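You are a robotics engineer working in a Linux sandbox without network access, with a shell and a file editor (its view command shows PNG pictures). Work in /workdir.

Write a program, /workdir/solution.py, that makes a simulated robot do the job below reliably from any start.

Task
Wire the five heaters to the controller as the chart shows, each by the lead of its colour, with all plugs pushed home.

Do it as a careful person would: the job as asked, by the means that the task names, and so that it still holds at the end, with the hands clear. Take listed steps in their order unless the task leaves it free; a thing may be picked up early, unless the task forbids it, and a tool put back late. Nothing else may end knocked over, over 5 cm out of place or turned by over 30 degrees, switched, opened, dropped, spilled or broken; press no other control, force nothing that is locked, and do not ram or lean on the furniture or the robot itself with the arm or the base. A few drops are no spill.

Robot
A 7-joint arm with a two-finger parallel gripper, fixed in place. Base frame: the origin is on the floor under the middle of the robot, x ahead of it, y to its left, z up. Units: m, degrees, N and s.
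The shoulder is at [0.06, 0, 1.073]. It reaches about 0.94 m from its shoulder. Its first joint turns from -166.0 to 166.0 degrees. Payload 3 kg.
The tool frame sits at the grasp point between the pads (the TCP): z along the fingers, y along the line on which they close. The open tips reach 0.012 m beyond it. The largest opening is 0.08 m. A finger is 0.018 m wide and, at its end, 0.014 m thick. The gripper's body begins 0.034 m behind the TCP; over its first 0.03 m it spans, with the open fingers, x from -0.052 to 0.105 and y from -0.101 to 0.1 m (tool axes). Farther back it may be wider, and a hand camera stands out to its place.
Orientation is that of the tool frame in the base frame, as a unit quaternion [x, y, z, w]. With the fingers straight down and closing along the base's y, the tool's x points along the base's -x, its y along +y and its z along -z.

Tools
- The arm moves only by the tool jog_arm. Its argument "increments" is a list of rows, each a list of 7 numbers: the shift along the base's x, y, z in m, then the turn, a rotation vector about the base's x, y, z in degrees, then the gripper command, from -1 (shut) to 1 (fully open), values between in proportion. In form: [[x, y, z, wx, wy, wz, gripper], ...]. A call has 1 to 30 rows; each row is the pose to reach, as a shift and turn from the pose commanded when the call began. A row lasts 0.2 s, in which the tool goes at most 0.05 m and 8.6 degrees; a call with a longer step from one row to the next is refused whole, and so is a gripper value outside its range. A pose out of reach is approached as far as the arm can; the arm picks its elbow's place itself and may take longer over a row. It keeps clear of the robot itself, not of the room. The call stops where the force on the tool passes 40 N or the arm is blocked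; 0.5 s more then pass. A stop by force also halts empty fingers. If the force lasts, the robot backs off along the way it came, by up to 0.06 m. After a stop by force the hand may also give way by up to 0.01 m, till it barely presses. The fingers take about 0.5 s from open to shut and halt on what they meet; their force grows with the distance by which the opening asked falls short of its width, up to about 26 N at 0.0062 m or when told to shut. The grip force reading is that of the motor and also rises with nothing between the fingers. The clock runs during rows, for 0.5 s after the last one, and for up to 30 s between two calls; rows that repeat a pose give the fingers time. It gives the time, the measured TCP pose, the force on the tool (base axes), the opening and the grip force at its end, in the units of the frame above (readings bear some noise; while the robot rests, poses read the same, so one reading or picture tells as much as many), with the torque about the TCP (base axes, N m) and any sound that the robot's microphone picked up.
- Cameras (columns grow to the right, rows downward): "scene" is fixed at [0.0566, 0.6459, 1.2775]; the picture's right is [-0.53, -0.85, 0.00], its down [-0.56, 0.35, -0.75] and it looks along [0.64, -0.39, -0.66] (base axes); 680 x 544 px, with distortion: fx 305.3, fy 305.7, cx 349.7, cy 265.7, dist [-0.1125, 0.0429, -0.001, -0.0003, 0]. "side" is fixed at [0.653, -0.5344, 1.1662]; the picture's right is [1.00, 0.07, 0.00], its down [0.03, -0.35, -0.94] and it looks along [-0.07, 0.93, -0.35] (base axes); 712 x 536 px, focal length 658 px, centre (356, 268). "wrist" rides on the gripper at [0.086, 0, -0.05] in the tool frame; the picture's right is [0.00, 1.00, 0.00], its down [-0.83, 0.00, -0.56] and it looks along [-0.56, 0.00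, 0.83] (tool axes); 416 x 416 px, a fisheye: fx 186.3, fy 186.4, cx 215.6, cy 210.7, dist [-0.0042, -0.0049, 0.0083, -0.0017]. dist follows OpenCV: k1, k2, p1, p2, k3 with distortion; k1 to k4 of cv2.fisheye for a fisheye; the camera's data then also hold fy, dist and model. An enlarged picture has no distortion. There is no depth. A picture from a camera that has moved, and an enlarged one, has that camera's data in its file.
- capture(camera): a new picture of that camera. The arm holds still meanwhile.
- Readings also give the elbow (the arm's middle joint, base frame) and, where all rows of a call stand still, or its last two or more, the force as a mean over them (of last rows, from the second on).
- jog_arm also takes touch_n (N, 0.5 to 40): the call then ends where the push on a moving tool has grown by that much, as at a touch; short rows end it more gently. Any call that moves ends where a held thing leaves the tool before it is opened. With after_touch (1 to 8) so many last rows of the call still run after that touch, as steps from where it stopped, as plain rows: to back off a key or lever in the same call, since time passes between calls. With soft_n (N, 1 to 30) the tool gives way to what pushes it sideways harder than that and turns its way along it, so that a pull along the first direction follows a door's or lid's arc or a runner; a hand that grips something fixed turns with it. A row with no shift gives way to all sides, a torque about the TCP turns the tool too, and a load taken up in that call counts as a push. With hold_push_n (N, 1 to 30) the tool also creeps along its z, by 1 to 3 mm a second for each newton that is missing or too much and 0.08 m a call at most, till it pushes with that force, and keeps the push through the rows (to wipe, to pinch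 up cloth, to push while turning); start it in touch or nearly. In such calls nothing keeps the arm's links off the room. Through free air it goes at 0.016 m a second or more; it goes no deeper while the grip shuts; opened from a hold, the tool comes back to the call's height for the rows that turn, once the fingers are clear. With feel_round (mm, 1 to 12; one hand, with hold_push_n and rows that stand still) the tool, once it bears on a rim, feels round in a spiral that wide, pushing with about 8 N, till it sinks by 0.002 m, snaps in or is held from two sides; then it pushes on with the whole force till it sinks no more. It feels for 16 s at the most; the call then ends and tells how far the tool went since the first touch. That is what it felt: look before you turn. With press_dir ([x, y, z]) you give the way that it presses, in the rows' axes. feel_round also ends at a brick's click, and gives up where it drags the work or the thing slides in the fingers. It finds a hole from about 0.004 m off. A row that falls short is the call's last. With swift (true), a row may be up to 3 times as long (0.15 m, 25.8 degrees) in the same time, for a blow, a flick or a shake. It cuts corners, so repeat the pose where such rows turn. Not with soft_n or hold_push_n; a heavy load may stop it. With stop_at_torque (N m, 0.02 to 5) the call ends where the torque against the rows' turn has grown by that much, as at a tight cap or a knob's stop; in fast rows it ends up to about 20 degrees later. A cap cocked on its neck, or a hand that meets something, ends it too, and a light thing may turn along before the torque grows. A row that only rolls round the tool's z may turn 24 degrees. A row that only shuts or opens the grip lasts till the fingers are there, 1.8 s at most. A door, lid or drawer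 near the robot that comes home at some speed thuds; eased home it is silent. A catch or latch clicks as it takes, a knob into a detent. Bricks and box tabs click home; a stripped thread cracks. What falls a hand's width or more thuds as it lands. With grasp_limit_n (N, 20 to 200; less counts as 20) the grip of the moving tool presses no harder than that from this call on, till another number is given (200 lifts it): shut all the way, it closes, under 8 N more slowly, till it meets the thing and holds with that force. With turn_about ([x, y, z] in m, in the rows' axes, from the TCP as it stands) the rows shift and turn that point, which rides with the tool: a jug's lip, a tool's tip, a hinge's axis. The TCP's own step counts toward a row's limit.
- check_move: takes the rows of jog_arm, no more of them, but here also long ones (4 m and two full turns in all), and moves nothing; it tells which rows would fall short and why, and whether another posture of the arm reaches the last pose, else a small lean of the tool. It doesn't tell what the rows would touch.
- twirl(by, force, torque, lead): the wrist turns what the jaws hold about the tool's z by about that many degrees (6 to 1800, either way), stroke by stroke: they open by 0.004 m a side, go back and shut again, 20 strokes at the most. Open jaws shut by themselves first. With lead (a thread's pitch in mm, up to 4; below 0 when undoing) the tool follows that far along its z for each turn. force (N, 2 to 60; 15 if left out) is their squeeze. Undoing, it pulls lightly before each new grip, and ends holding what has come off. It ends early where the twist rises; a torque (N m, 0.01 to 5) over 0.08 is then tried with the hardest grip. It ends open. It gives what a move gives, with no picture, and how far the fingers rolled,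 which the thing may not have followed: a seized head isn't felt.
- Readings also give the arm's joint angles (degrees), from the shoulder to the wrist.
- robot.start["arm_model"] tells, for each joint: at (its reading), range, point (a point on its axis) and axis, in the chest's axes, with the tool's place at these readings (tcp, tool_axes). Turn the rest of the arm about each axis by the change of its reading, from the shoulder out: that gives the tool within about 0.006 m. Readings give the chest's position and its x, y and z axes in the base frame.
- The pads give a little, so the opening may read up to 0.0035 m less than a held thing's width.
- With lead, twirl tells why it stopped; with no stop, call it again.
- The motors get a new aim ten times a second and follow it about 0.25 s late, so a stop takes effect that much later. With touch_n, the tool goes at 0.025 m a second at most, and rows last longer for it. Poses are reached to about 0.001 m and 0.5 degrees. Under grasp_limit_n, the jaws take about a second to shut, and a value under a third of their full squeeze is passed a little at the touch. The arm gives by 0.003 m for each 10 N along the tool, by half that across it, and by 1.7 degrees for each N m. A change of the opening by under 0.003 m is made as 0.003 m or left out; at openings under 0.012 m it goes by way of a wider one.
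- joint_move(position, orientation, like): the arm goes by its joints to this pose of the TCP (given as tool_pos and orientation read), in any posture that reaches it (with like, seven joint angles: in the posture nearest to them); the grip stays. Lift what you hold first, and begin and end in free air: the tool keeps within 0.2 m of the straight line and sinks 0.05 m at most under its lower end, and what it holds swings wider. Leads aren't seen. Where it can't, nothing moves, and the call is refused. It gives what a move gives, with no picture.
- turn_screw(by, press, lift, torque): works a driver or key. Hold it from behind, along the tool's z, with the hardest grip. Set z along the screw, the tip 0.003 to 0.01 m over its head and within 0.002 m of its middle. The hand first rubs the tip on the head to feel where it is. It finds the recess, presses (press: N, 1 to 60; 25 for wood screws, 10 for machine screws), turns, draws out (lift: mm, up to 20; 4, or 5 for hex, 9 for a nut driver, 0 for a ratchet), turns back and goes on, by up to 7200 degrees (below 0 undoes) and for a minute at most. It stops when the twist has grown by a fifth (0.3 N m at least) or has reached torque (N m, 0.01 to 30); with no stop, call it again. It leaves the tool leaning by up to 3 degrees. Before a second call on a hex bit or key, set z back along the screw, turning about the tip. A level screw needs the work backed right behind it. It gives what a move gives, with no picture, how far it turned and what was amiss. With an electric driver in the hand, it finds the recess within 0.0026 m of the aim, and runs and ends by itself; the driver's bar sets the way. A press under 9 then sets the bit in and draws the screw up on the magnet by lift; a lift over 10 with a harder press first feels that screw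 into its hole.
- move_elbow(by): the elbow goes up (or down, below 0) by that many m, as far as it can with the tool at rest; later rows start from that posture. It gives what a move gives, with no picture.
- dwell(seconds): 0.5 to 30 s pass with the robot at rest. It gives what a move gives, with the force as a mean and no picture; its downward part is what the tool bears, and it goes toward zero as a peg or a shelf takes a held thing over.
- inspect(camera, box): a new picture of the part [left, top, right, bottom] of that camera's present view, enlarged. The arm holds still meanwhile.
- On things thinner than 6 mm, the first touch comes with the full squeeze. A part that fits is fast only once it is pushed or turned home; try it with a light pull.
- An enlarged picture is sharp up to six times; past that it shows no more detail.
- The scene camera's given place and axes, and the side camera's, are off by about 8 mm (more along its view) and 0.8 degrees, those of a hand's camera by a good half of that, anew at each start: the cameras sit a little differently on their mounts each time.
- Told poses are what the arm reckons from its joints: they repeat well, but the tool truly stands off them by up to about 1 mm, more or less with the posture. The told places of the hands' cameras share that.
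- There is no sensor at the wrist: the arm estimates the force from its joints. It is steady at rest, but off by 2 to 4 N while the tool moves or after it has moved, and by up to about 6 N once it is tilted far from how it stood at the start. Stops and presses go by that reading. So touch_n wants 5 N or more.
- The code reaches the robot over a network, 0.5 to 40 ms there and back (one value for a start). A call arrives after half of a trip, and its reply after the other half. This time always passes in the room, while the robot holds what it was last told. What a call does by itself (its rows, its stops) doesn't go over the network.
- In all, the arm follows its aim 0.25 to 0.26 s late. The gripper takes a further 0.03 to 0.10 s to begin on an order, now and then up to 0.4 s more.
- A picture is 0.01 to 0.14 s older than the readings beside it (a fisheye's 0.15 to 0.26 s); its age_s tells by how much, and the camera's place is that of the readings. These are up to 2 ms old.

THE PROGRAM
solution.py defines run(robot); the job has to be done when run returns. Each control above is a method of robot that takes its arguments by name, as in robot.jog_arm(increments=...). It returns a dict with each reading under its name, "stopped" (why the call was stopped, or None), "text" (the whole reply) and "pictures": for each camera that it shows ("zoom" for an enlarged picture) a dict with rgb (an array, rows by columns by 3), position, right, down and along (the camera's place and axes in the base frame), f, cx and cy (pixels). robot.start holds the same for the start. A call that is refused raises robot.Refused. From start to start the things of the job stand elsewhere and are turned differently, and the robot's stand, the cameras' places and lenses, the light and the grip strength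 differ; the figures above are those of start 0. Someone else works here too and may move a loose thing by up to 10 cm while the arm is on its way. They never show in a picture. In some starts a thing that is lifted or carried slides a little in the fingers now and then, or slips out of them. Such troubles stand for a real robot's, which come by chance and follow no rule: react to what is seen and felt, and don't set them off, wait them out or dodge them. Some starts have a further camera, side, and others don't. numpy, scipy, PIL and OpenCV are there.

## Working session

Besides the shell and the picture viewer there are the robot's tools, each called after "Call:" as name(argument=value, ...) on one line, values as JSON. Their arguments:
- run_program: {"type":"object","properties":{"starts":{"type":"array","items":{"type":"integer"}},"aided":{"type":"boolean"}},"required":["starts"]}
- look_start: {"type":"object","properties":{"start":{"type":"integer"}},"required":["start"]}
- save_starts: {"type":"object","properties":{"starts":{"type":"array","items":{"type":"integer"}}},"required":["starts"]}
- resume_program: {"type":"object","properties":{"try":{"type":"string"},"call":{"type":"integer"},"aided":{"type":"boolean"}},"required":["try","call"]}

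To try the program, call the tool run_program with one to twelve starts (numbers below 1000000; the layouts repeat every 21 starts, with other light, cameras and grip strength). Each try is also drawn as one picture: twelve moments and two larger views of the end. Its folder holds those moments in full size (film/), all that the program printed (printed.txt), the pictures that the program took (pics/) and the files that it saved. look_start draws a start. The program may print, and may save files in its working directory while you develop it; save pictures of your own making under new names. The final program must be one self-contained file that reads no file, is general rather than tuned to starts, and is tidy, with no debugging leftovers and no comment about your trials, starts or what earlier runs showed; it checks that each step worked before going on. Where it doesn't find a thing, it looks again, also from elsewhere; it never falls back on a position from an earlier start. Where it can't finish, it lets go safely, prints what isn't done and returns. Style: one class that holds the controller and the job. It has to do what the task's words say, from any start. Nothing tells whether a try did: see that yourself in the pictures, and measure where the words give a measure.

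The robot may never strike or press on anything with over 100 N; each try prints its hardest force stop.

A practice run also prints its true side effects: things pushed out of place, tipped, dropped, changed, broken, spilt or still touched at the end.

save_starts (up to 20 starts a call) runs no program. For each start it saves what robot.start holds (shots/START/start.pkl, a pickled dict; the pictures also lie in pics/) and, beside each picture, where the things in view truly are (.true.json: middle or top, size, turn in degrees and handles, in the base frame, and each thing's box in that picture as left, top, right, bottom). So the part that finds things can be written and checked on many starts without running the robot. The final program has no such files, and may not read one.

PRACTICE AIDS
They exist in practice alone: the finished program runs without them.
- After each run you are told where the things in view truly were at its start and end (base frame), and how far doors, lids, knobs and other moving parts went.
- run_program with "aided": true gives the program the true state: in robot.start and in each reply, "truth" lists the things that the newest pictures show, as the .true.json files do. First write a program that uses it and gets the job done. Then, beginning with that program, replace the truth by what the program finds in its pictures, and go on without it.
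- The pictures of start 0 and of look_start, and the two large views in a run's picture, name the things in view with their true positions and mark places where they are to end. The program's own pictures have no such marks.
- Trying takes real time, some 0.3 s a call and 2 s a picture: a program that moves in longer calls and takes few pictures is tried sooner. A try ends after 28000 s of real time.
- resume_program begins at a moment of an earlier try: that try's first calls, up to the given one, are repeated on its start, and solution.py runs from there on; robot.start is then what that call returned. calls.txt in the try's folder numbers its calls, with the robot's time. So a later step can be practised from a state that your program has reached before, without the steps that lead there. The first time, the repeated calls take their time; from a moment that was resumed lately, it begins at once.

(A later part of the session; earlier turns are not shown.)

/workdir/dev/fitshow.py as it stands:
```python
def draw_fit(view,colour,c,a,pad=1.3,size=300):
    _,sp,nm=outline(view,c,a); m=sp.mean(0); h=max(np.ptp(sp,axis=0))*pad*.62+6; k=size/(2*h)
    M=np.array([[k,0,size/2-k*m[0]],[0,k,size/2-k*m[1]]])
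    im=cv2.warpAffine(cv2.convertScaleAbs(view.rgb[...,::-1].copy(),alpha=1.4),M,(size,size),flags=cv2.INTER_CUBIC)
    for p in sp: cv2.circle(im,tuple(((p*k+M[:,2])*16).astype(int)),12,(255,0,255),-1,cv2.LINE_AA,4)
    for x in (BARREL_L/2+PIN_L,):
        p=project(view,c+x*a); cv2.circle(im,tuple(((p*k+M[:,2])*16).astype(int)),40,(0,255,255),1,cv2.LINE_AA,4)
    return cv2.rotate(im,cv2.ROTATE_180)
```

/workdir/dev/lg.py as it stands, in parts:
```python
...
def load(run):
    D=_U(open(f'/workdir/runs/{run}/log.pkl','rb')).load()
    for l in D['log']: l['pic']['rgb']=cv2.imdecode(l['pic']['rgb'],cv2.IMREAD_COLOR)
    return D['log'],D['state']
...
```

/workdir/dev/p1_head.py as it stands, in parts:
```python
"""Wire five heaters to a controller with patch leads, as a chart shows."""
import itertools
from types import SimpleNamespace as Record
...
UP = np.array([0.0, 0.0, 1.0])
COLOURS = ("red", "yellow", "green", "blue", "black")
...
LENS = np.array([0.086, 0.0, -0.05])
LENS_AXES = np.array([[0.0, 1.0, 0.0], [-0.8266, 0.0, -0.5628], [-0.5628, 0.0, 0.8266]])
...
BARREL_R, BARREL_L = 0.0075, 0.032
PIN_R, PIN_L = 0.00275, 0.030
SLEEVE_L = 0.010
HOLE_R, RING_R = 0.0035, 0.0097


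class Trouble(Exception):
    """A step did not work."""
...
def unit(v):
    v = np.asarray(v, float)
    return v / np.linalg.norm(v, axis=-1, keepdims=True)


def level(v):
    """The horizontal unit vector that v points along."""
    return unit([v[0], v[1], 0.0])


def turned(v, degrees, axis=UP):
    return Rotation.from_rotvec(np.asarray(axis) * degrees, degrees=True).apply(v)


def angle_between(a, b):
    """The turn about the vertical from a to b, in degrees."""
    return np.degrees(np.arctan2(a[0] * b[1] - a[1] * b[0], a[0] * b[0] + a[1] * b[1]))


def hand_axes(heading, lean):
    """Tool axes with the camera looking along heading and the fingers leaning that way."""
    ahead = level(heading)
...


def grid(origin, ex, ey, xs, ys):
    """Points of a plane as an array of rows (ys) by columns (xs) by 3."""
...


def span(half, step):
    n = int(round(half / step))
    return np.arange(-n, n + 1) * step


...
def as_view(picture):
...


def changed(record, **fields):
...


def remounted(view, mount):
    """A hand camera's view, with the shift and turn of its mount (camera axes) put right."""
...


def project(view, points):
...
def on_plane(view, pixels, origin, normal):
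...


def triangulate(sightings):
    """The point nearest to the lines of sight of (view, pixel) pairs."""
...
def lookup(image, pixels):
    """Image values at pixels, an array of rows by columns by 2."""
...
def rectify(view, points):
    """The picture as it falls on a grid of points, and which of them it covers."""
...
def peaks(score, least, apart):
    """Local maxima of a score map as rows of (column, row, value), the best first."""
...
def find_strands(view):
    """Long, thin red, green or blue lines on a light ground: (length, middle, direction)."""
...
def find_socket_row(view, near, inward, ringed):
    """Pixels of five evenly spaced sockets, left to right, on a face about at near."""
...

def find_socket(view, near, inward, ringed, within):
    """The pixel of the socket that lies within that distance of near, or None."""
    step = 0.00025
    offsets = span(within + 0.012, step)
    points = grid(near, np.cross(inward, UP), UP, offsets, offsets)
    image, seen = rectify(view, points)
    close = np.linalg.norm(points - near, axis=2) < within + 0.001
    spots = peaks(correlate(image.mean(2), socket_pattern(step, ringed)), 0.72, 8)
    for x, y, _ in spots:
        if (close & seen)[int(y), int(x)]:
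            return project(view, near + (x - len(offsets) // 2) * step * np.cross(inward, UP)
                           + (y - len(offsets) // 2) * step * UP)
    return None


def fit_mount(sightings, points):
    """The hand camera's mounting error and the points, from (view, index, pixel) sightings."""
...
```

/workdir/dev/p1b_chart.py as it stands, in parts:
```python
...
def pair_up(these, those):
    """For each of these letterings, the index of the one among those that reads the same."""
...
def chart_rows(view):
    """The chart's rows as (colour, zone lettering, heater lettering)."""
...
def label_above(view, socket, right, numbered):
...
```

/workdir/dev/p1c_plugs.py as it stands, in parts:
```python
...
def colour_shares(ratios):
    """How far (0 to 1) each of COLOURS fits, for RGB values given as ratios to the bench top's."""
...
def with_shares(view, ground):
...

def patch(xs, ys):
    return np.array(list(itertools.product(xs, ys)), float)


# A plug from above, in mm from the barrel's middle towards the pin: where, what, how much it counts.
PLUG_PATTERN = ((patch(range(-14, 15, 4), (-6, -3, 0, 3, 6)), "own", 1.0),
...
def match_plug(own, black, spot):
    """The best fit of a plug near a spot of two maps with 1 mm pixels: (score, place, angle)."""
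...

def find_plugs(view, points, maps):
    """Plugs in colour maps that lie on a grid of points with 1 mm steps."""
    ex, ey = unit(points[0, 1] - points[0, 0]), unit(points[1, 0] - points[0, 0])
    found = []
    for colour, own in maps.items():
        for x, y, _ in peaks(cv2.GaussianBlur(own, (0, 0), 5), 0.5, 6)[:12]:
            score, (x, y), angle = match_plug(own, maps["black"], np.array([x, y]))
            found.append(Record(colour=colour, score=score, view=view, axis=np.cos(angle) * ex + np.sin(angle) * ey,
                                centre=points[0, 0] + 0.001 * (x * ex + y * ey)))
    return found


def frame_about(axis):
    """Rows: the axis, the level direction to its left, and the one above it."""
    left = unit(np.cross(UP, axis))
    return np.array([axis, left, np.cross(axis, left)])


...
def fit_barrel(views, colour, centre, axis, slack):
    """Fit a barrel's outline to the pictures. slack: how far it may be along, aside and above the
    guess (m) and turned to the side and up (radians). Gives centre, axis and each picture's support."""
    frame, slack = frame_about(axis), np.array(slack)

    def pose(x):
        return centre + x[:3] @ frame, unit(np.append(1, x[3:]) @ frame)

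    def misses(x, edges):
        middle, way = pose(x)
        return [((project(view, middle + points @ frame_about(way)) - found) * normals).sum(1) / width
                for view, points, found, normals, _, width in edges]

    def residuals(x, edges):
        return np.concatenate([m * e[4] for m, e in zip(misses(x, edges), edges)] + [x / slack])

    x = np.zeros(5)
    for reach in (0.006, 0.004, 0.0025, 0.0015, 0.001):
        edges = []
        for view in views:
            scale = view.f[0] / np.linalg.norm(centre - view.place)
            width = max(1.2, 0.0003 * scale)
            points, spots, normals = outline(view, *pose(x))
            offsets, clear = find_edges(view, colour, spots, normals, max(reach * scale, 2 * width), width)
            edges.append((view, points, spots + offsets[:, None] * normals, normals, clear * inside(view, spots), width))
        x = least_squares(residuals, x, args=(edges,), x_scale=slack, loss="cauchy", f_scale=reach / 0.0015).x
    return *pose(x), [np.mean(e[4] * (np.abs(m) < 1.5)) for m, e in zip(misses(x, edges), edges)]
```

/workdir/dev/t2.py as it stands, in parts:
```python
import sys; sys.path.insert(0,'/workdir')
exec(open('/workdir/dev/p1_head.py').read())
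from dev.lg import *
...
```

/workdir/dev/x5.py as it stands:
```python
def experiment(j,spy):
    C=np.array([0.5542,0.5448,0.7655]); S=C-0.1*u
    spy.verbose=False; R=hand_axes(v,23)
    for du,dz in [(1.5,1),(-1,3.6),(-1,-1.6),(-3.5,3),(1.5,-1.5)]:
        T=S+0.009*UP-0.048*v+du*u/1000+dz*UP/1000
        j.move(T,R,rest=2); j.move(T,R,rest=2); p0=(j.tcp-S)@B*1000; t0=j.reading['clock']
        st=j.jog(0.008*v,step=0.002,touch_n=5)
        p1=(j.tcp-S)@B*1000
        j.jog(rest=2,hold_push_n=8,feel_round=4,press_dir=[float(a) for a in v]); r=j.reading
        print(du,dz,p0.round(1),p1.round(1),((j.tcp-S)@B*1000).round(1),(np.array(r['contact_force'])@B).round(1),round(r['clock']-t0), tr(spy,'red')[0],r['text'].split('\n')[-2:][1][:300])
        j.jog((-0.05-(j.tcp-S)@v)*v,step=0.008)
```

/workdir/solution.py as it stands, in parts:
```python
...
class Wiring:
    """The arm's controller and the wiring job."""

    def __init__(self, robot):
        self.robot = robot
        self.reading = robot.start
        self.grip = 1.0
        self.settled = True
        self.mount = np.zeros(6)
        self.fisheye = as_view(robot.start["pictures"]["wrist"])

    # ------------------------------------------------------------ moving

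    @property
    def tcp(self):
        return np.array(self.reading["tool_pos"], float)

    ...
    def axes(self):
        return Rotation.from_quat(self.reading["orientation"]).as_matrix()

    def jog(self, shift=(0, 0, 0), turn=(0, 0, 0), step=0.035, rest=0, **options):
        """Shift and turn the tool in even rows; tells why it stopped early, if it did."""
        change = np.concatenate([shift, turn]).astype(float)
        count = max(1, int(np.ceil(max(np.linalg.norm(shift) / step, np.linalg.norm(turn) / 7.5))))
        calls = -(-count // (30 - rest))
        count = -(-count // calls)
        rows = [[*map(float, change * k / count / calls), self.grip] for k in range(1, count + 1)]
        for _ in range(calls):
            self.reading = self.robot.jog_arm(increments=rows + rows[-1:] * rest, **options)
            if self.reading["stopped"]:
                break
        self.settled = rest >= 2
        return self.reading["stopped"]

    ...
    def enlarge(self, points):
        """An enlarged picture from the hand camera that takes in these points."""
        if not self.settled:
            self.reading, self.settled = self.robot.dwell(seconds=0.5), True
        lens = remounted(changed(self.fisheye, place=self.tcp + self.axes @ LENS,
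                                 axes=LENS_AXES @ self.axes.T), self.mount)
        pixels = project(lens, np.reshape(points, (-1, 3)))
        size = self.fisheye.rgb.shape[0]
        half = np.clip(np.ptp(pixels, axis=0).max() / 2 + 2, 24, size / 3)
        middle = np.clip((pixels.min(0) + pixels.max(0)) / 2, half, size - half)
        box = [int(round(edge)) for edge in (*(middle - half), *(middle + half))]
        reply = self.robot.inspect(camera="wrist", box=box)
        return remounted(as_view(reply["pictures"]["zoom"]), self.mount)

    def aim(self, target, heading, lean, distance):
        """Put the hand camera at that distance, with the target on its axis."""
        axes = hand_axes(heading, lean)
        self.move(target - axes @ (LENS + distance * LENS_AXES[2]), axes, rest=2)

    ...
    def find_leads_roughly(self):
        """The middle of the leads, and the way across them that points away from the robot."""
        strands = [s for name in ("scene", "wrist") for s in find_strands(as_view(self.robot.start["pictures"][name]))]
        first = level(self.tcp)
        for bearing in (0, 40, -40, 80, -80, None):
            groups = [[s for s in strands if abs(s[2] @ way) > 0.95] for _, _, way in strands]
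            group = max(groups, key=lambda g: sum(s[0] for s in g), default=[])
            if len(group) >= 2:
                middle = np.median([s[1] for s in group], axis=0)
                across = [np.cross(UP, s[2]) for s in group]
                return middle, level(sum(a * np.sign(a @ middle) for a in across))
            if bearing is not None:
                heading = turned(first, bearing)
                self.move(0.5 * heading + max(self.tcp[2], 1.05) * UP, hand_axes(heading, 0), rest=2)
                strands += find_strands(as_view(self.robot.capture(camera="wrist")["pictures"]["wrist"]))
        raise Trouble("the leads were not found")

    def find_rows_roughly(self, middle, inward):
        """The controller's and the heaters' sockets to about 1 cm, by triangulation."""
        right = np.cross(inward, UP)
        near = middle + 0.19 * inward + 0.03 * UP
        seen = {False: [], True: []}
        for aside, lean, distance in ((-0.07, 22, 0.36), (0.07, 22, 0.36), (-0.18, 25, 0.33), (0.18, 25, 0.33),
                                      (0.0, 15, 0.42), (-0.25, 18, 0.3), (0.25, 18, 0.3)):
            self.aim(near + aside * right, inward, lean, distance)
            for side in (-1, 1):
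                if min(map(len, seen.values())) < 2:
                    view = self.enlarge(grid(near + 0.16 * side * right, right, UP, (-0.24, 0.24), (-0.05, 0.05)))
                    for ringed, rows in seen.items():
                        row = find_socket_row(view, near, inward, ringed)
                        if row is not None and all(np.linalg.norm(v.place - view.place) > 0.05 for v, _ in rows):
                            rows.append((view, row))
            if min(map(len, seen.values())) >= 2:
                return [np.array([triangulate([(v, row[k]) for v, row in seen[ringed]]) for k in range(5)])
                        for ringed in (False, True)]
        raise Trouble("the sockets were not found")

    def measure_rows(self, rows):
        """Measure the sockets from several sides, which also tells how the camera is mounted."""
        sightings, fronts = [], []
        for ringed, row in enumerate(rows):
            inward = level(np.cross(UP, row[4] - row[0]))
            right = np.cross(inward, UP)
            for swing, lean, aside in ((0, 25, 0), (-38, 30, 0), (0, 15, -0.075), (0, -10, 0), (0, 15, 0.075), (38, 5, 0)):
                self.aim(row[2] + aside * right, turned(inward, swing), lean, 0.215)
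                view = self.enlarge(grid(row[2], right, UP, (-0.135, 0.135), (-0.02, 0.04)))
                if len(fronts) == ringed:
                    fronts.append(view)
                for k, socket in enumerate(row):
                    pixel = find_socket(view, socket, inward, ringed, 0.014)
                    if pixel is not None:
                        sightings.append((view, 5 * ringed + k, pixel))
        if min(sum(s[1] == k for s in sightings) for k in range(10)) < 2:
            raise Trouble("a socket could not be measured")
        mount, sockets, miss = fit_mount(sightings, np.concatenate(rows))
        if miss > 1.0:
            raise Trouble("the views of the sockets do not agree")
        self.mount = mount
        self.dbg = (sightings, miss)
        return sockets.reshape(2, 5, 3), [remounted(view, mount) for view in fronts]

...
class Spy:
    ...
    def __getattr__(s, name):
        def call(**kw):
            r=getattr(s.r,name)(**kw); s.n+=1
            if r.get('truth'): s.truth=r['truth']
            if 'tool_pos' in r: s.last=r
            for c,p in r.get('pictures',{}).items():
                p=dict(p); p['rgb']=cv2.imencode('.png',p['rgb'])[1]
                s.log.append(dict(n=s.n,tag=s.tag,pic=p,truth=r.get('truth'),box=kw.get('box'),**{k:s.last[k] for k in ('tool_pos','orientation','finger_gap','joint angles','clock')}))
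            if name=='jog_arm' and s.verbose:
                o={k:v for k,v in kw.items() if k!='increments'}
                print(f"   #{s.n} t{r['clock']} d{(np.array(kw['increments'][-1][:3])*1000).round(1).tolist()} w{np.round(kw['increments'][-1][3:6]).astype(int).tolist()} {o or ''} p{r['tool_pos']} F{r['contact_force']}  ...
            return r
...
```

View /workdir/m.jpg

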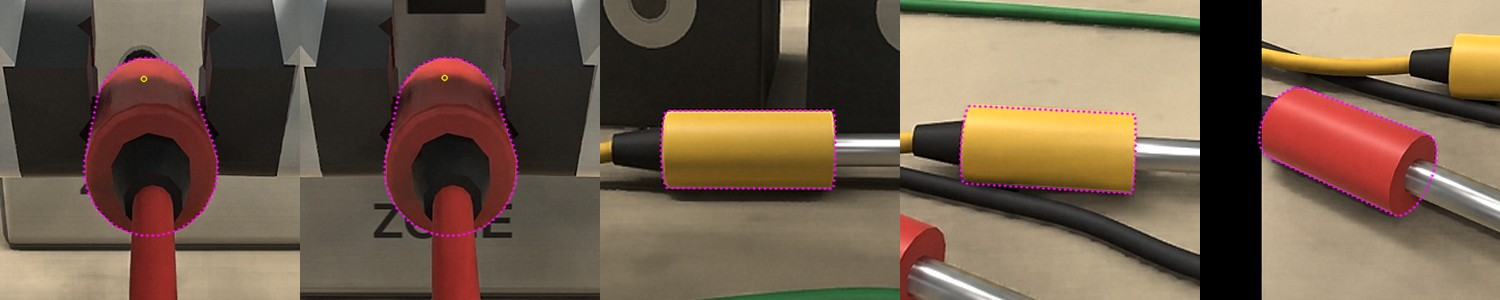

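```bash
cd /workdir; python - <<'EOF'
s=open('dev/p1_head.py').read()
s=s.replace('''PIN_R, PIN_L = 0.00275, 0.030
SLEEVE_L = 0.010
HOLE_R, RING_R = 0.0035, 0.0097
''','''PIN_R, PIN_L = 0.003, 0.030
SLEEVE_R, SLEEVE_L = 0.0045, 0.010
CABLE_R, PLUG_TO_PLUG = 0.002, 0.57
HOLE_R, RING_R = 0.0035, 0.0097
HEATER_SOCKET_HEIGHT, CASE_HEIGHT, HEATER_HEIGHT = 0.030, 0.078, 0.098

FINGER_REACH = 0.012        # of the finger tips beyond the TCP
LEAN = 23                   # of the fingers towards a held plug's pin, so that the hand clears the heaters
CARRY_HEIGHT = 0.078        # of the TCP over the bench
''')
s=s.replace('''def span(half, step):''','''def combinations(*values):
    return np.array(list(itertools.product(*values)), float)


def span(half, step):''')
s=s.replace('''def find_socket(view, near''','''def triangulate_row(sightings):
    """Five level, evenly spaced sockets that two (view, pixels) sightings agree on, or None."""
    for pair in itertools.combinations(sightings, 2):
        if np.linalg.norm(pair[0][0].place - pair[1][0].place) > 0.05:
            row = np.array([triangulate([(view, pixels[k]) for view, pixels in pair]) for k in range(5)])
            steps = np.diff(row, axis=0)
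            if (max(np.abs(project(view, row) - pixels).max() for view, pixels in pair) < 3
                    and np.abs(steps - steps.mean(0)).max() < 0.005 and np.ptp(row[:, 2]) < 0.012
                    and 0.04 < np.linalg.norm(steps.mean(0)) < 0.07):
                return row
    return None


def find_socket(view, near''')
open('dev/p1_head.py','w').write(s)
s=open('dev/p1c_plugs.py').read()
s=s.replace('''def patch(xs, ys):
    return np.array(list(itertools.product(xs, ys)), float)


''','').replace('patch(','combinations(')
a=s.index('def find_plugs'); b=s.index('def frame_about')
s=s[:a]+'''def find_plugs(points, maps, colour):
    """Plugs of a colour, the clearest first, in colour maps that lie on a grid with 1 mm steps."""
    ex, ey = unit(points[0, 1] - points[0, 0]), unit(points[1, 0] - points[0, 0])
    spots = peaks(cv2.GaussianBlur(maps[colour], (0, 0), 5), 0.45, 6)[:12]
    found = []
    for score, (x, y), angle in sorted((match_plug(maps[colour], maps["black"], s[:2]) for s in spots),
                                       key=lambda match: -match[0]):
        centre = points[0, 0] + 0.001 * (x * ex + y * ey)
        if score > 0.8 and all(np.linalg.norm(centre - plug.centre) > 0.02 for plug in found):
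            found.append(Record(colour=colour, centre=centre, axis=np.cos(angle) * ex + np.sin(angle) * ey))
    return found


def find_cable(points, share):
    """Places along a cable in a colour map, each with the way that it runs there."""
    ridge = cv2.GaussianBlur(share, (0, 0), 1.5)
    found = []
    for y, x in sorted(np.argwhere(ridge > 0.4), key=lambda p: -ridge[p[0], p[1]]):
        if ridge[y, x] > 0:
            window = np.s_[max(y - 9, 0):y + 10, max(x - 9, 0):x + 10]
            near = points[window][share[window] > 0.4]
            ridge[window] = 0
            if len(near) > 30:
                _, spread, ways = np.linalg.svd(near - near.mean(0), full_matrices=False)
                if spread[0] > 2 * spread[1]:
                    found.append((near.mean(0), ways[0]))
    return found


'''+s[b:]
s+='''

def sleeve_shows(view, centre, axis):
    """Whether the black sleeve is where it should be, so that the pin is at the other end."""
    points = centre + combinations((-0.024, -0.022, -0.02), (-0.0015, 0, 0.0015), (0.002,)) @ frame_about(axis)
    return lookup(view.shares["black"], project(view, points)[None]).mean() > 0.5


# ---------------------------------------------------------------- room for the hand

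def hand_points(width, gap):
    """The underside of the hand (tool frame) while its fingers go from a gap to a width."""
    tips = np.linspace(width / 2 + 0.001, gap / 2 + 0.014, 5)
    return np.concatenate([combinations(span(0.009, 0.0045), [*tips, *-tips], [FINGER_REACH]),
                           combinations((-0.009, 0.009), (-gap / 2 - 0.021, gap / 2 + 0.021), [-0.006]),
                           combinations((-0.018, 0.018), span(0.102, 0.017), [-0.035]),
                           combinations((-0.031, 0.031), span(0.102, 0.034), [-0.062]),
                           combinations([-0.053], span(0.03, 0.03), [-0.045]),
                           combinations((0.085, 0.1), span(0.018, 0.009), [-0.049])])


def top_of(plug, points):
    """How high a plug stands at each of the points, with a margin round it."""
    ahead = level(plug.axis)
    x, y = (points - plug.centre) @ ahead, (points - plug.centre) @ np.cross(UP, ahead)
    beyond = np.abs(x) - BARREL_L / 2 - 0.002
    radius = np.select([beyond < 0, (x > 0) & (beyond < PIN_L), beyond < SLEEVE_L], [BARREL_R, PIN_R, SLEEVE_R], -1)
    return np.where(np.abs(y) < radius + 0.002, plug.centre[2] + x * plug.axis[2] + radius, 0)
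'''
open('dev/p1c_plugs.py','w').write(s)
EOF
cat > dev/p2_arm.py <<'EOF'


class Wiring:
    """The arm's controller and the wiring job.

    Places on the bench are (right, inward, up) from the foot of the controller's middle socket.
    An end is a lead's colour and a side: 0 for the controller, 1 for the heater.
    """

    def __init__(self, robot):
        self.robot = robot
        self.reading = robot.start
        self.grip = 1.0
        self.settled = True
        self.heard = ""
        self.fisheye = as_view(robot.start["pictures"]["wrist"])
        self.mount = np.zeros(6)
        self.origin = self.right = self.inward = self.rows = None
        self.ground = self.edges = self.scene = None
        self.sockets, self.seated, self.setbacks = {}, set(), Counter()
        self.held = None

    # ------------------------------------------------------------ moving

    @property
    def tcp(self):
        return np.array(self.reading["tool_pos"], float)

    @property
    def axes(self):
        return Rotation.from_quat(self.reading["orientation"]).as_matrix()

    def place(self, right, inward, up=0.0):
        return self.origin + right * self.right + inward * self.inward + up * UP

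    def on_bench(self, points):
        return (points - self.origin) @ np.column_stack([self.right, self.inward, UP])

    def turn_to(self, axes):
        return Rotation.from_matrix(axes @ self.axes.T).as_rotvec(degrees=True)

    def jog(self, shift=(0, 0, 0), turn=(0, 0, 0), step=0.035, rest=0, **options):
        """Shift and turn the tool in even rows. With options, tells whether they ended the move."""
        change = np.concatenate([shift, turn]).astype(float)
        count = max(1, int(np.ceil(max(np.linalg.norm(shift) / step, np.linalg.norm(turn) / 7.5))))
        calls = -(-count // (30 - rest))
        count = -(-count // calls)
        rows = [[*map(float, change * k / count / calls), self.grip] for k in range(1, count + 1)]
        for _ in range(calls):
            self.reading = self.robot.jog_arm(increments=rows + rows[-1:] * rest, **options)
            self.heard += "".join(line for line in self.reading["text"].splitlines() if line.startswith("heard"))
            if self.reading["stopped"]:
                self.settled = False
                if not options:
                    raise Trouble("the arm was " + self.reading["stopped"])
                return True
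        self.settled = rest >= 2
        return False

    def move(self, place, axes=None, **options):
        return self.jog(place - self.tcp, np.zeros(3) if axes is None else self.turn_to(axes), **options)

    def rise(self, height=CARRY_HEIGHT):
        missing = height - self.on_bench(self.tcp)[2]
        if missing > 0.003:
            self.jog(missing * UP, step=0.02)

    def set_gap(self, gap, now=True):
        self.grip = float(np.clip(gap / 0.04 - 1, -1, 1))
        if now:
            self.jog(rest=2)

    def reaches(self, place, axes):
        row = [*map(float, place - self.tcp), *map(float, self.turn_to(axes)), self.grip]
        return self.judge(self.robot.check_move(increments=[row]))

    def judge(self, reply):
        print("CHECK", {k: v for k, v in reply.items() if k not in ("truth", "pictures")})
        return "short" not in reply["text"] or "no row" in reply["text"]

    # ------------------------------------------------------------ looking

    def enlarge(self, points):
        """An enlarged picture from the hand camera that takes in these points."""
        if not self.settled:
            self.reading, self.settled = self.robot.dwell(seconds=0.5), True
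        lens = remounted(changed(self.fisheye, place=self.tcp + self.axes @ LENS,
                                 axes=LENS_AXES @ self.axes.T), self.mount)
        pixels = project(lens, np.reshape(points, (-1, 3)))
        size = self.fisheye.rgb.shape[0]
        half = np.clip(np.ptp(pixels, axis=0).max() / 2 + 2, 24, size / 3)
        middle = np.clip((pixels.min(0) + pixels.max(0)) / 2, half, size - half)
        box = [int(round(edge)) for edge in (*(middle - half), *(middle + half))]
        reply = self.robot.inspect(camera="wrist", box=box)
        return remounted(as_view(reply["pictures"]["zoom"]), self.mount)

    def close_up(self, centre, size):
        return with_shares(self.enlarge(centre + size * np.concatenate([np.eye(3), -np.eye(3)])), self.ground)

    def aim(self, target, heading, lean, distance):
        """Put the hand camera at that distance, with the target on its axis."""
        axes = hand_axes(heading, lean)
        self.move(target - axes @ (LENS + distance * LENS_AXES[2]), axes, rest=2)

    # ------------------------------------------------------------ surveying

    def find_leads_roughly(self):
        """The middle of the leads, and the way across them that points away from the robot."""
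        strands = [s for name in ("scene", "wrist") for s in find_strands(as_view(self.robot.start["pictures"][name]))]
        first = level(self.tcp)
        for bearing in (0, 40, -40, 80, -80, None):
            groups = [[s for s in strands if abs(s[2] @ way) > 0.95] for _, _, way in strands]
            group = max(groups, key=lambda g: sum(s[0] for s in g), default=[])
            if len(group) >= 2:
                middle = np.median([s[1] for s in group], axis=0)
                across = [np.cross(UP, s[2]) for s in group]
                return middle, level(sum(a * np.sign(a @ middle) for a in across))
            if bearing is not None:
                heading = turned(first, bearing)
                self.move(0.5 * heading + max(self.tcp[2], 1.05) * UP, hand_axes(heading, 0), rest=2)
                strands += find_strands(as_view(self.robot.capture(camera="wrist")["pictures"]["wrist"]))
        raise Trouble("the leads were not found")

    def find_rows_roughly(self, middle, inward):
        """The controller's and the heaters' sockets to about 1 cm, by triangulation."""
        right = np.cross(inward, UP)
        near = middle + 0.19 * inward + 0.03 * UP
        seen = ([], [])
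        for aside, lean, distance in ((-0.07, 22, 0.36), (0.07, 22, 0.36), (-0.18, 25, 0.33), (0.18, 25, 0.33),
                                      (0.0, 15, 0.42), (-0.25, 18, 0.3), (0.25, 18, 0.3)):
            self.aim(near + aside * right, inward, lean, distance)
            for side in (-1, 1):
                view = self.enlarge(grid(near + 0.16 * side * right, right, UP, (-0.24, 0.24), (-0.05, 0.05)))
                for ringed, sightings in enumerate(seen):
                    pixels = find_socket_row(view, near, inward, ringed)
                    if pixels is not None:
                        sightings.insert(0, (view, pixels))
            rows = [triangulate_row(sightings) for sightings in seen]
            if all(row is not None for row in rows):
                between = rows[1][2] - rows[0][2]
                if abs(between[2]) < 0.025 and np.linalg.norm(between) > 0.25:
                    return rows
        raise Trouble("the sockets were not found")

    def measure_rows(self, rows):
        """Measure the sockets from several sides, which also tells how the camera is mounted."""
        self.mount, sightings = np.zeros(6), []
        for ringed, row in enumerate(rows):
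            right = level(row[4] - row[0])
            inward = np.cross(UP, right)
            for swing, lean, aside in ((0, 25, 0), (-38, 30, 0), (0, 15, -0.075),
                                       (0, -10, 0), (0, 15, 0.075), (38, 5, 0)):
                self.aim(row[2] + aside * right, turned(inward, swing), lean, 0.215)
                view = self.enlarge(grid(row[2], right, UP, (-0.135, 0.135), (-0.02, 0.04)))
                for k, socket in enumerate(row):
                    pixel = find_socket(view, socket, inward, ringed, 0.018)
                    if pixel is not None:
                        sightings.append((view, 5 * ringed + k, pixel))
        if min(sum(s[1] == k for s in sightings) for k in range(10)) < 3:
            raise Trouble("a socket could not be measured")
        mount, sockets, miss = fit_mount(sightings, np.concatenate(rows))
        if miss > 1.0:
            raise Trouble("the views of the sockets do not agree")
        self.mount, self.rows = mount, sockets.reshape(2, 5, 3)
        self.right = level(sum(row[4] - row[0] for row in self.rows))
        self.inward = np.cross(UP, self.right)
        self.origin = np.append(self.rows[0, 2, :2], self.rows[1, :, 2].mean() - HEATER_SOCKET_HEIGHT)

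    def read_chart(self, aside):
        """Which two sockets each lead joins, from the chart and the labels over the sockets."""
        labels = {}
        for side in (1, 0):
            self.aim(self.rows[side, 2] + aside * self.right, self.inward, 27, 0.21)
            view = self.enlarge(grid(self.rows[side, 2], self.right, UP, (-0.14, 0.14), (0, 0.035)))
            labels[side] = [label_above(view, socket, self.right, side == 0) for socket in self.rows[side]]
        behind = self.rows.mean((0, 1)) + 0.19 * self.inward + 0.15 * UP
        self.aim(behind + aside * self.right, self.inward, 42, 0.45)
        colours, *printed = zip(*chart_rows(self.enlarge(grid(behind, self.right, UP, (-0.25, 0.25), (-0.13, 0.13)))))
        self.sockets = {(colour, side): self.rows[side, k] for side in (0, 1)
                        for colour, k in zip(colours, pair_up(printed[side], labels[side]))}

    def survey(self):
        rough = self.find_leads_roughly()
        for aside in (0.0, 0.025, -0.025, None):
            try:
                if self.rows is None:
                    self.measure_rows(self.find_rows_roughly(rough[0] + (aside or 0) * rough[1], rough[1]))
                return self.read_chart(aside or 0)
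            except Trouble:
                if aside is None:
                    raise
                self.jog(0.05 * UP)

    def look_over_bench(self):
        """Map the leads from above and find the loose plugs."""
        self.rise()
        self.set_gap(0.08, now=False)
        ends = self.on_bench(self.rows.reshape(-1, 3))[:, 0]
        stations = np.linspace(ends.min() - 0.04, ends.max() + 0.02, 3)
        views = {}
        for station in stations[::1 if self.on_bench(self.tcp)[0] < stations[1] else -1]:
            middle = self.place(station, -0.125)
            self.aim(middle, self.inward, -8, 0.33)
            views[station] = self.enlarge(grid(middle, self.right, self.inward, (-0.18, 0.18), (-0.18, 0.14)))
        along = np.arange(stations[0] - 0.22, stations[-1] + 0.22, 0.001)
        points = grid(self.place(0, 0, BARREL_R), self.right, self.inward, along, np.arange(-0.34, 0.004, 0.001))
        nearest = np.abs(along[:, None] - stations).argmin(1)
        image = np.concatenate([rectify(views[s], points[:, nearest == k])[0] for k, s in enumerate(stations)], 1)
        right, inward, _ = self.on_bench(points).transpose(2, 0, 1)
        if self.ground is None:
            self.ground = np.median(image[(inward > -0.2) & (inward < -0.03)], axis=0)
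            logs = np.log(image / self.ground + 0.04)
            top = (np.ptp(logs, axis=2) < 0.15) & (logs.mean(2) > -0.5)
            self.edges = Record(front=inward[top.mean(1) > 0.4].min(), left=along[top.mean(0) > 0.4].min(),
                                right=along[top.mean(0) > 0.4].max())
        shares = colour_shares(image / self.ground)
        outside = np.max([self.edges.left - right, right - self.edges.right, self.edges.front - inward], 0)
        shares[outside > 0.04] = 0
        shares[(outside > -0.003) | (inward > -0.008), -1] = 0
        maps = {colour: shares[..., k].copy() for k, colour in enumerate(COLOURS)}
        self.scene = Record(points=points, maps=maps, views=views, plugs=[])
        for colour in COLOURS:
            self.scene.plugs += self.name_ends(colour, find_plugs(points, maps, colour))

    def name_ends(self, colour, plugs):
        """The loose ones among a colour's plugs, each with the end that it is to be."""
        open_ends = [(colour, side) for side in (0, 1) if (colour, side) not in self.seated]
        taken = [self.sockets[colour, side] for side in (0, 1) if (colour, side) in self.seated]
        plugs = [p for p in plugs if all(np.linalg.norm((p.centre - s)[:2]) > 0.03 for s in taken)][:len(open_ends)]
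        cost = np.array([[np.sum((p.centre - self.sockets[end]) ** 2) for end in open_ends] for p in plugs])
        if not plugs:
            return []
        return [changed(plugs[i], end=open_ends[k]) for i, k in zip(*linear_sum_assignment(cost))]

    def look_closely(self, plug, grip):
        """Measure a plug from just above a grip on it, together with the picture from above."""
        self.set_gap(grip.gap, now=False)
        self.move(grip.tcp + 0.065 * UP, grip.axes, rest=2)
        above = min(self.scene.views.items(), key=lambda v: abs(v[0] - self.on_bench(plug.centre)[0]))[1]
        views = [self.close_up(plug.centre, 0.035), with_shares(above, self.ground)]
        sight = (above.place - plug.centre) / (above.place - plug.centre)[2]
        fits = [fit_barrel(views, plug.colour, plug.centre + up * sight, plug.axis, (0.004, 0.004, 0.004, 0.15, 0.1))
                for up in (0, 0.005, 0.01, 0.016)]
        centre, axis, support = max(fits, key=lambda fit: fit[2][0] + 0.5 * fit[2][1])
        self.note("close", plug.colour, views, centre, axis, support)
        if support[0] < 0.4 or support[1] < 0.2 or not sleeve_shows(views[0], centre, axis):
            raise Trouble(f"the {plug.colour} plug is not where it was seen")
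        plug.centre, plug.axis = centre, axis

    def note(self, *what):
        pass

    # ------------------------------------------------------------ planning grips

    def home_of(self, end):
        return Record(centre=self.sockets[end] - BARREL_L / 2 * self.inward, axis=self.inward)

    def fixed_overlap(self, points):
        """How deep the points dip into the controller, the heaters or what stands beside the bench."""
        right, inward, up = self.on_bench(points).T
        first, last = np.sort(self.on_bench(self.rows.reshape(-1, 3))[:, 0])[[0, -1]]
        row = (right > first - 0.04) & (right < last + 0.03)
        beside = (right < self.edges.left - 0.03) | (right > self.edges.right + 0.03) | (inward > 0.11)
        tops = np.select([beside, row & (inward > 0.008), row & (inward > -0.003)],
                         [0.2, HEATER_HEIGHT, CASE_HEIGHT], -1)
        return (tops - up).max()

    def plug_overlap(self, points, spared=None):
        others = [p for p in self.scene.plugs if p.end != spared] + [self.home_of(end) for end in self.seated]
        return max([(top_of(p, points) - points[:, 2]).max() for p in others], default=-1)

    def clutter(self, points, spared=None):
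        """How much of the points is covered by leads, apart from those of one colour."""
        pixels = (self.on_bench(points) - self.on_bench(self.scene.points[0, 0]))[None, :, :2] / 0.001
        return sum(lookup(share, pixels).mean() for colour, share in self.scene.maps.items() if colour != spared)

    def rated(self, grip, spared):
        """The grip with what obstacles add to its cost."""
        points = grip.tcp + hand_points(grip.width, grip.gap) @ grip.axes.T
        overlap = self.plug_overlap(points, spared)
        walled = self.fixed_overlap(points) > 0
        blocked = walled or overlap > 0.003 or abs(angle_between(self.inward, -grip.axes[:, 0])) > 140
        return changed(grip, walled=walled, cost=np.inf if blocked else grip.cost + 700 * max(overlap, 0))

    def barrel_grips(self, plug):
        """Grips across the barrel with the pin ahead, fit for plugging it in."""
        frame = frame_about(plug.axis)
        axes = hand_axes(plug.axis, LEAN + np.clip(np.degrees(plug.axis[2]), -8, 5))
        grips = []
        for back, gap in itertools.product((0.003, 0.007), (0.028, 0.022)):
            spot = plug.centre - back * plug.axis
            sides = np.arange(0.011, gap / 2 + 0.015, 0.002)
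            beside = self.clutter(spot + combinations(span(0.006, 0.003), [*sides, *-sides], [0]) @ frame) > 0.04
            over = self.clutter(spot + combinations(span(0.012, 0.002), (-0.003, 0, 0.003), [0]) @ frame, plug.colour)
            cost = 1.0 * beside + 20 * max(over - 0.03, 0) + 40 * back + 40 * (0.028 - gap)
            grips.append(self.rated(Record(kind="barrel", tcp=spot + (0.0115 if beside else 0.0085) * UP, axes=axes,
                                           gap=gap, width=2 * BARREL_R, early=0.001 if beside else 0.004, cost=cost),
                                    plug.end))
        return grips

    def lengthwise_grips(self, plug):
        """Grips on the barrel's two faces, which need no room beside the plug."""
        frame, grips = frame_about(plug.axis), []
        over = self.clutter(plug.centre + combinations(span(0.034, 0.002), (-0.003, 0.003), [0]) @ frame, plug.colour)
        for way, lean, aside in itertools.product((1, -1), (5, 22, 27, 31), (0, -0.005, 0.005)):
            heading = way * frame[1]
            slope = Rotation.align_vectors(plug.axis, level(plug.axis))[0].as_matrix()
            axes = slope @ hand_axes(heading, lean)
            cost = 0.5 + 0.02 * lean + 100 * abs(aside) + abs(angle_between(self.inward, heading)) / 90 + 4 * over
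            grips.append(self.rated(Record(kind="lengthwise", axes=axes, gap=BARREL_L + 0.01, width=BARREL_L,
                                           tcp=plug.centre + axes @ [aside, 0, -FINGER_REACH - SLEEVE_R + 0.0015],
                                           early=0.004, cost=cost), plug.end))
        return grips

    def cable_grips(self, plug):
        """Grips on the cable where it lies flat, the nearer to the plug the better."""
        grips = []
        for spot, way in self.cable_of(plug.colour):
            for heading, lean in itertools.product((way, -way), (0, 15)):
                axes = hand_axes(heading, lean)
                low = FINGER_REACH * np.cos(np.radians(lean)) + 0.009 * np.sin(np.radians(lean))
                near = spot + combinations(span(0.009, 0.003), span(0.021, 0.003), [0]) @ frame_about(way)
                cost = (2.5 + 15 * np.linalg.norm(spot - plug.centre) + 20 * self.clutter(near, plug.colour)
                        + 0.02 * lean + abs(angle_between(self.inward, heading)) / 180)
                grips.append(self.rated(Record(kind="cable", tcp=spot + (low - BARREL_R - 0.001) * UP, axes=axes,
                                               gap=0.02, width=2 * CABLE_R, early=0.003, cost=cost), None))
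        return grips

    def cable_of(self, colour):
        raised = [self.sockets[end] for end in self.seated if end[0] == colour]
        return [(spot, way) for spot, way in find_cable(self.scene.points, self.scene.maps[colour])
                if all(np.linalg.norm(spot - socket) > 0.13 for socket in raised)
                and self.on_bench(spot)[1] > self.edges.front + 0.015]

    def best_of(self, grips):
        """The cheapest grip that the arm can reach, or None."""
        usable = sorted((grip for grip in grips if np.isfinite(grip.cost)), key=lambda grip: grip.cost)
        return next((grip for grip in usable[:40] if self.reaches(grip.tcp, grip.axes)), None)

    def other_end(self, end):
        """Where the lead's other plug is, if that is known."""
        other = (end[0], 1 - end[1])
        if other in self.seated:
            return self.home_of(other).centre
        return next((plug.centre for plug in self.scene.plugs if plug.end == other), None)

    def resting_place(self, plug):
        """A clear place near a plug from which it can be taken by its barrel."""
        start, mate = self.on_bench(plug.centre), self.other_end(plug.end)
        towards = angle_between(plug.axis, self.inward)
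        reach = np.linalg.norm(self.rows[..., :2], axis=-1).max() - 0.04
        body = combinations(np.arange(-0.04, 0.05, 0.005), span(0.01, 0.005), [-BARREL_R])
        places = []
        for right, inward, turn in combinations(start[0] + span(0.18, 0.02),
                                                np.arange(-0.115, self.edges.front + 0.05, -0.012), (0, 20, 60)):
            centre = self.place(right, inward, BARREL_R)
            distance = np.linalg.norm(centre - plug.centre)
            if (distance < 0.03 or turn > abs(towards) or np.linalg.norm(centre[:2]) > reach
                    or not self.edges.left + 0.06 < right < self.edges.right - 0.06):
                continue
            there = changed(plug, centre=centre, axis=turned(level(plug.axis), turn * np.sign(towards)))
            under = centre + body @ frame_about(there.axis)
            apart = 0.5 if mate is None else np.linalg.norm(centre - mate)
            cost = (6 * distance + 0.01 * turn + 0.03 * max(abs(towards) - turn - 100, 0)
                    + 20 * max(apart - PLUG_TO_PLUG, 0) + 6 * self.clutter(under, plug.colour)
                    + 5 * (self.plug_overlap(under, plug.end) > 0))
            places.append((cost, there))
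        best, best_cost = None, np.inf
        for cost, there in sorted(places, key=lambda place: place[0]):
            if cost < best_cost:
                cost += min(grip.cost for grip in self.barrel_grips(there))
                if cost < best_cost:
                    best, best_cost = there, cost
        if best is None:
            raise Trouble("there is no clear place on the bench")
        return best

    # ------------------------------------------------------------ handling plugs

    def holds(self, width):
        return width - 0.0035 < self.reading["finger_gap"] < width + 0.001

    def take(self, grip):
        """Come down on a grip, shut the fingers and lift."""
        self.set_gap(grip.gap, now=False)
        self.move(grip.tcp + 0.022 * UP, grip.axes, step=0.015)
        self.move(grip.tcp, grip.axes, step=0.003, touch_n=6)
        if self.tcp[2] > grip.tcp[2] + grip.early:
            raise Trouble("something is under the fingers")
        self.set_gap(0)
        self.held = changed(grip, tcp=self.tcp, axes=self.axes)
        if not self.holds(grip.width):
            self.let_go()
            raise Trouble("the fingers did not take hold")
        self.rise()
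        self.check_hold()

    def check_hold(self):
        if not self.holds(self.held.width):
            raise Trouble("the lead slipped in the fingers")

    def let_go(self):
        self.set_gap(self.held.gap)
        self.held = None

    def lay_down(self, place, axes):
        """Carry what is held to that pose of the TCP and leave it there."""
        self.rise()
        self.move(np.append(place[:2], self.tcp[2]), axes, step=0.025)
        if self.reading["finger_gap"] > 0.001:
            self.move(place + 0.025 * UP, axes, step=0.015)
            self.move(place, axes, step=0.003, touch_n=6)
        self.let_go()
        self.rise()

    def shift_plug(self, plug, seen=True):
        """Move a plug to a clear place, by its barrel or else by its cable."""
        grips = self.cable_grips(plug)
        if seen and self.setbacks[plug.end] % 4 < 3:
            grips += self.lengthwise_grips(plug)
        grip = self.best_of(grips)
        if grip is None:
            raise Trouble(f"there is no grip on the {plug.colour} lead")
        if grip.kind == "lengthwise":
            self.look_closely(plug, grip)
            grip = self.best_of(self.lengthwise_grips(plug))
            if grip is None:
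                raise Trouble(f"there is no grip on the {plug.colour} plug")
        else:
            self.move(grip.tcp + 0.075 * UP, grip.axes)
        there = self.resting_place(plug)
        self.note("shift", plug, grip, there)
        self.take(grip)
        turn = Rotation.from_rotvec(angle_between(plug.axis, there.axis) * UP, degrees=True).as_matrix()
        self.lay_down(there.centre + turn @ (self.held.tcp - plug.centre), turn @ self.held.axes)

    def measure_held(self, plug, socket):
        """The held plug's middle and axis in the tool frame, seen against the bench top."""
        middle = self.on_bench(self.rows.mean((0, 1)))[0]
        above = self.place(0.75 * self.on_bench(socket)[0] + 0.25 * middle, -0.155, CARRY_HEIGHT)
        self.move(above, hand_axes(self.inward, -5), step=0.025, rest=2)
        self.check_hold()
        carried = self.axes @ self.held.axes.T
        centre, axis = self.tcp + carried @ (plug.centre - self.held.tcp), carried @ plug.axis
        view = self.close_up(centre, 0.02)
        fits = [fit_barrel([view], plug.colour, centre + along * axis, turned(axis, tilt, self.axes[:, 1]),
                           (0.004, 0.001, 0.003, 0.03, 0.15)) for along, tilt in combinations((0, -0.006, 0.006), (0, -12, 12))]
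        centre, axis, (support,) = max(fits, key=lambda fit: fit[2][0])
        self.note("held", plug.colour, [view], centre, axis, [support])
        if support < 0.25 or not sleeve_shows(view, centre, axis):
            raise Trouble(f"the {plug.colour} plug does not sit right in the fingers")
        return (centre - self.tcp) @ self.axes, axis @ self.axes

    def enter(self, plug):
        """Bring the pin into the mouth of its socket; gives its tip in the tool frame, and the socket."""
        socket = self.sockets[plug.end]
        centre, axis = self.measure_held(plug, socket)
        tip = centre + (BARREL_L / 2 + PIN_L) * axis
        axes = hand_axes(self.inward, LEAN)
        axes = Rotation.align_vectors(self.inward, axes @ axis)[0].as_matrix() @ axes
        lean = np.degrees(np.arcsin(axes[:, 2] @ self.inward))
        if not LEAN - 5 < lean < LEAN + 12 or centre @ axis < -0.006:
            raise Trouble(f"the {plug.colour} plug sits askew in the fingers")
        self.move(socket - 0.035 * self.inward - 0.007 * UP - axes @ tip, axes, step=0.02, rest=2)
        view = self.close_up(socket, 0.02)
        pixel = find_socket(view, socket, self.inward, False, 0.004)
        self.note("socket", view, socket, pixel, lean)
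        if pixel is not None:
            socket = on_plane(view, pixel, socket, self.inward)
        self.move(socket - 0.012 * self.inward - axes @ tip, axes, step=0.01)
        self.move(socket - 0.005 * self.inward - axes @ tip, axes, step=0.004)
        self.check_hold()
        self.move(socket + 0.01 * self.inward - axes @ tip, axes, step=0.002, touch_n=6)
        if self.depth(tip, socket) < 0.006:
            self.jog(rest=2, hold_push_n=8, feel_round=4, press_dir=[float(x) for x in self.inward])
        return tip, socket

    def depth(self, tip, socket):
        return (self.tcp + self.axes @ tip - socket) @ self.inward

    def push_home(self, tip, socket):
        """Push a started plug in as far as it goes; tells whether it snapped home."""
        self.heard = ""
        self.jog((PIN_L + 0.012 - self.depth(tip, socket)) * self.inward, step=0.0015, touch_n=24)
        self.note("push", self.depth(tip, socket), self.heard)
        return "snap" in self.heard

    def plug_in(self, plug, grip):
        self.look_closely(plug, grip)
        grip = self.best_of(self.barrel_grips(plug))
        if grip is None:
            raise Trouble(f"there is no grip on the {plug.colour} plug")
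        self.note("grip", plug, grip)
        self.take(grip)
        for _ in range(3):
            tip, socket = self.enter(plug)
            if self.depth(tip, socket) > 0.005 and self.push_home(tip, socket):
                self.seated.add(plug.end)
                self.let_go()
                self.jog(0.045 * UP - 0.03 * self.inward, step=0.015)
                return
            self.jog(-(self.depth(tip, socket) + 0.03) * self.inward, step=0.006)
            self.rise()
        raise Trouble(f"the {plug.colour} plug did not go home")

    def free_hand(self):
        """Lay what is held down in front of the sockets, and lift the hand."""
        if self.held is not None:
            right, inward, _ = self.on_bench(self.tcp)
            heading = -self.axes[:, 0]
            self.lay_down(self.place(right, np.clip(inward, self.edges.front + 0.1, -0.13), 0.017),
                          hand_axes(heading, LEAN if self.held.kind == "barrel" else 0))
        self.rise()

    # ------------------------------------------------------------ the job

    def loose_end(self, end):
        """A stand-in for a plug that is out of sight: the far end of what shows of its cable."""
        cable = self.cable_of(end[0])
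        if not cable:
            raise Trouble(f"the {end[0]} lead is not in sight")
        mate = self.other_end(end)
        mate = self.sockets[end[0], 1 - end[1]] if mate is None else mate
        spot, way = max(cable, key=lambda c: np.linalg.norm(c[0] - mate))
        way = way * np.sign(way @ (spot - mate))
        return Record(colour=end[0], end=end, centre=spot + 0.06 * way, axis=way)

    def choose(self):
        """What to do next, as (end, action): clear the foot of the sockets first, then the easiest plug."""
        middle = self.on_bench(self.rows.mean((0, 1)))[0]
        options = []
        for end in self.sockets.keys() - self.seated:
            plug = next((plug for plug in self.scene.plugs if plug.end == end), None)
            delay = 2.5 * self.setbacks[end]
            if plug is None:
                options.append((8 + delay, end, lambda end=end: self.shift_plug(self.loose_end(end), seen=False)))
                continue
            right, inward, _ = self.on_bench(plug.centre)
            delay += 2 * abs(right - middle) - 2 * inward
            grips = self.barrel_grips(plug)
            grip = None if self.setbacks[end] % 4 >= 2 else self.best_of(grips)
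            if grip is not None:
                options.append((grip.cost + delay, end, partial(self.plug_in, plug, grip)))
            else:
                walled = all(grip.walled for grip in grips)
                options.append(((-2 if walled else 5) + delay, end, partial(self.shift_plug, plug)))
        return min(options, key=lambda option: option[:2])[1:]

    def check_row(self, side):
        """Look at a row of plugs; one that is not home counts as loose again."""
        self.rise()
        self.set_gap(0.08, now=False)
        self.aim(self.rows[side, 2] - 0.02 * self.inward, self.inward, -5, 0.23)
        for end in [end for end in self.seated if end[1] == side]:
            home = self.home_of(end)
            view = self.close_up(home.centre, 0.03)
            centre, axis, (support,) = fit_barrel([view], end[0], home.centre, home.axis, (0.004, 0.0005, 0.0005, 0.01, 0.01))
            self.note("home", end[0], [view], centre, axis, [support], (centre - home.centre) @ self.inward)
            if support < 0.25 or (home.centre - centre) @ self.inward > 0.003:
                self.seated.remove(end)

    def wire(self):
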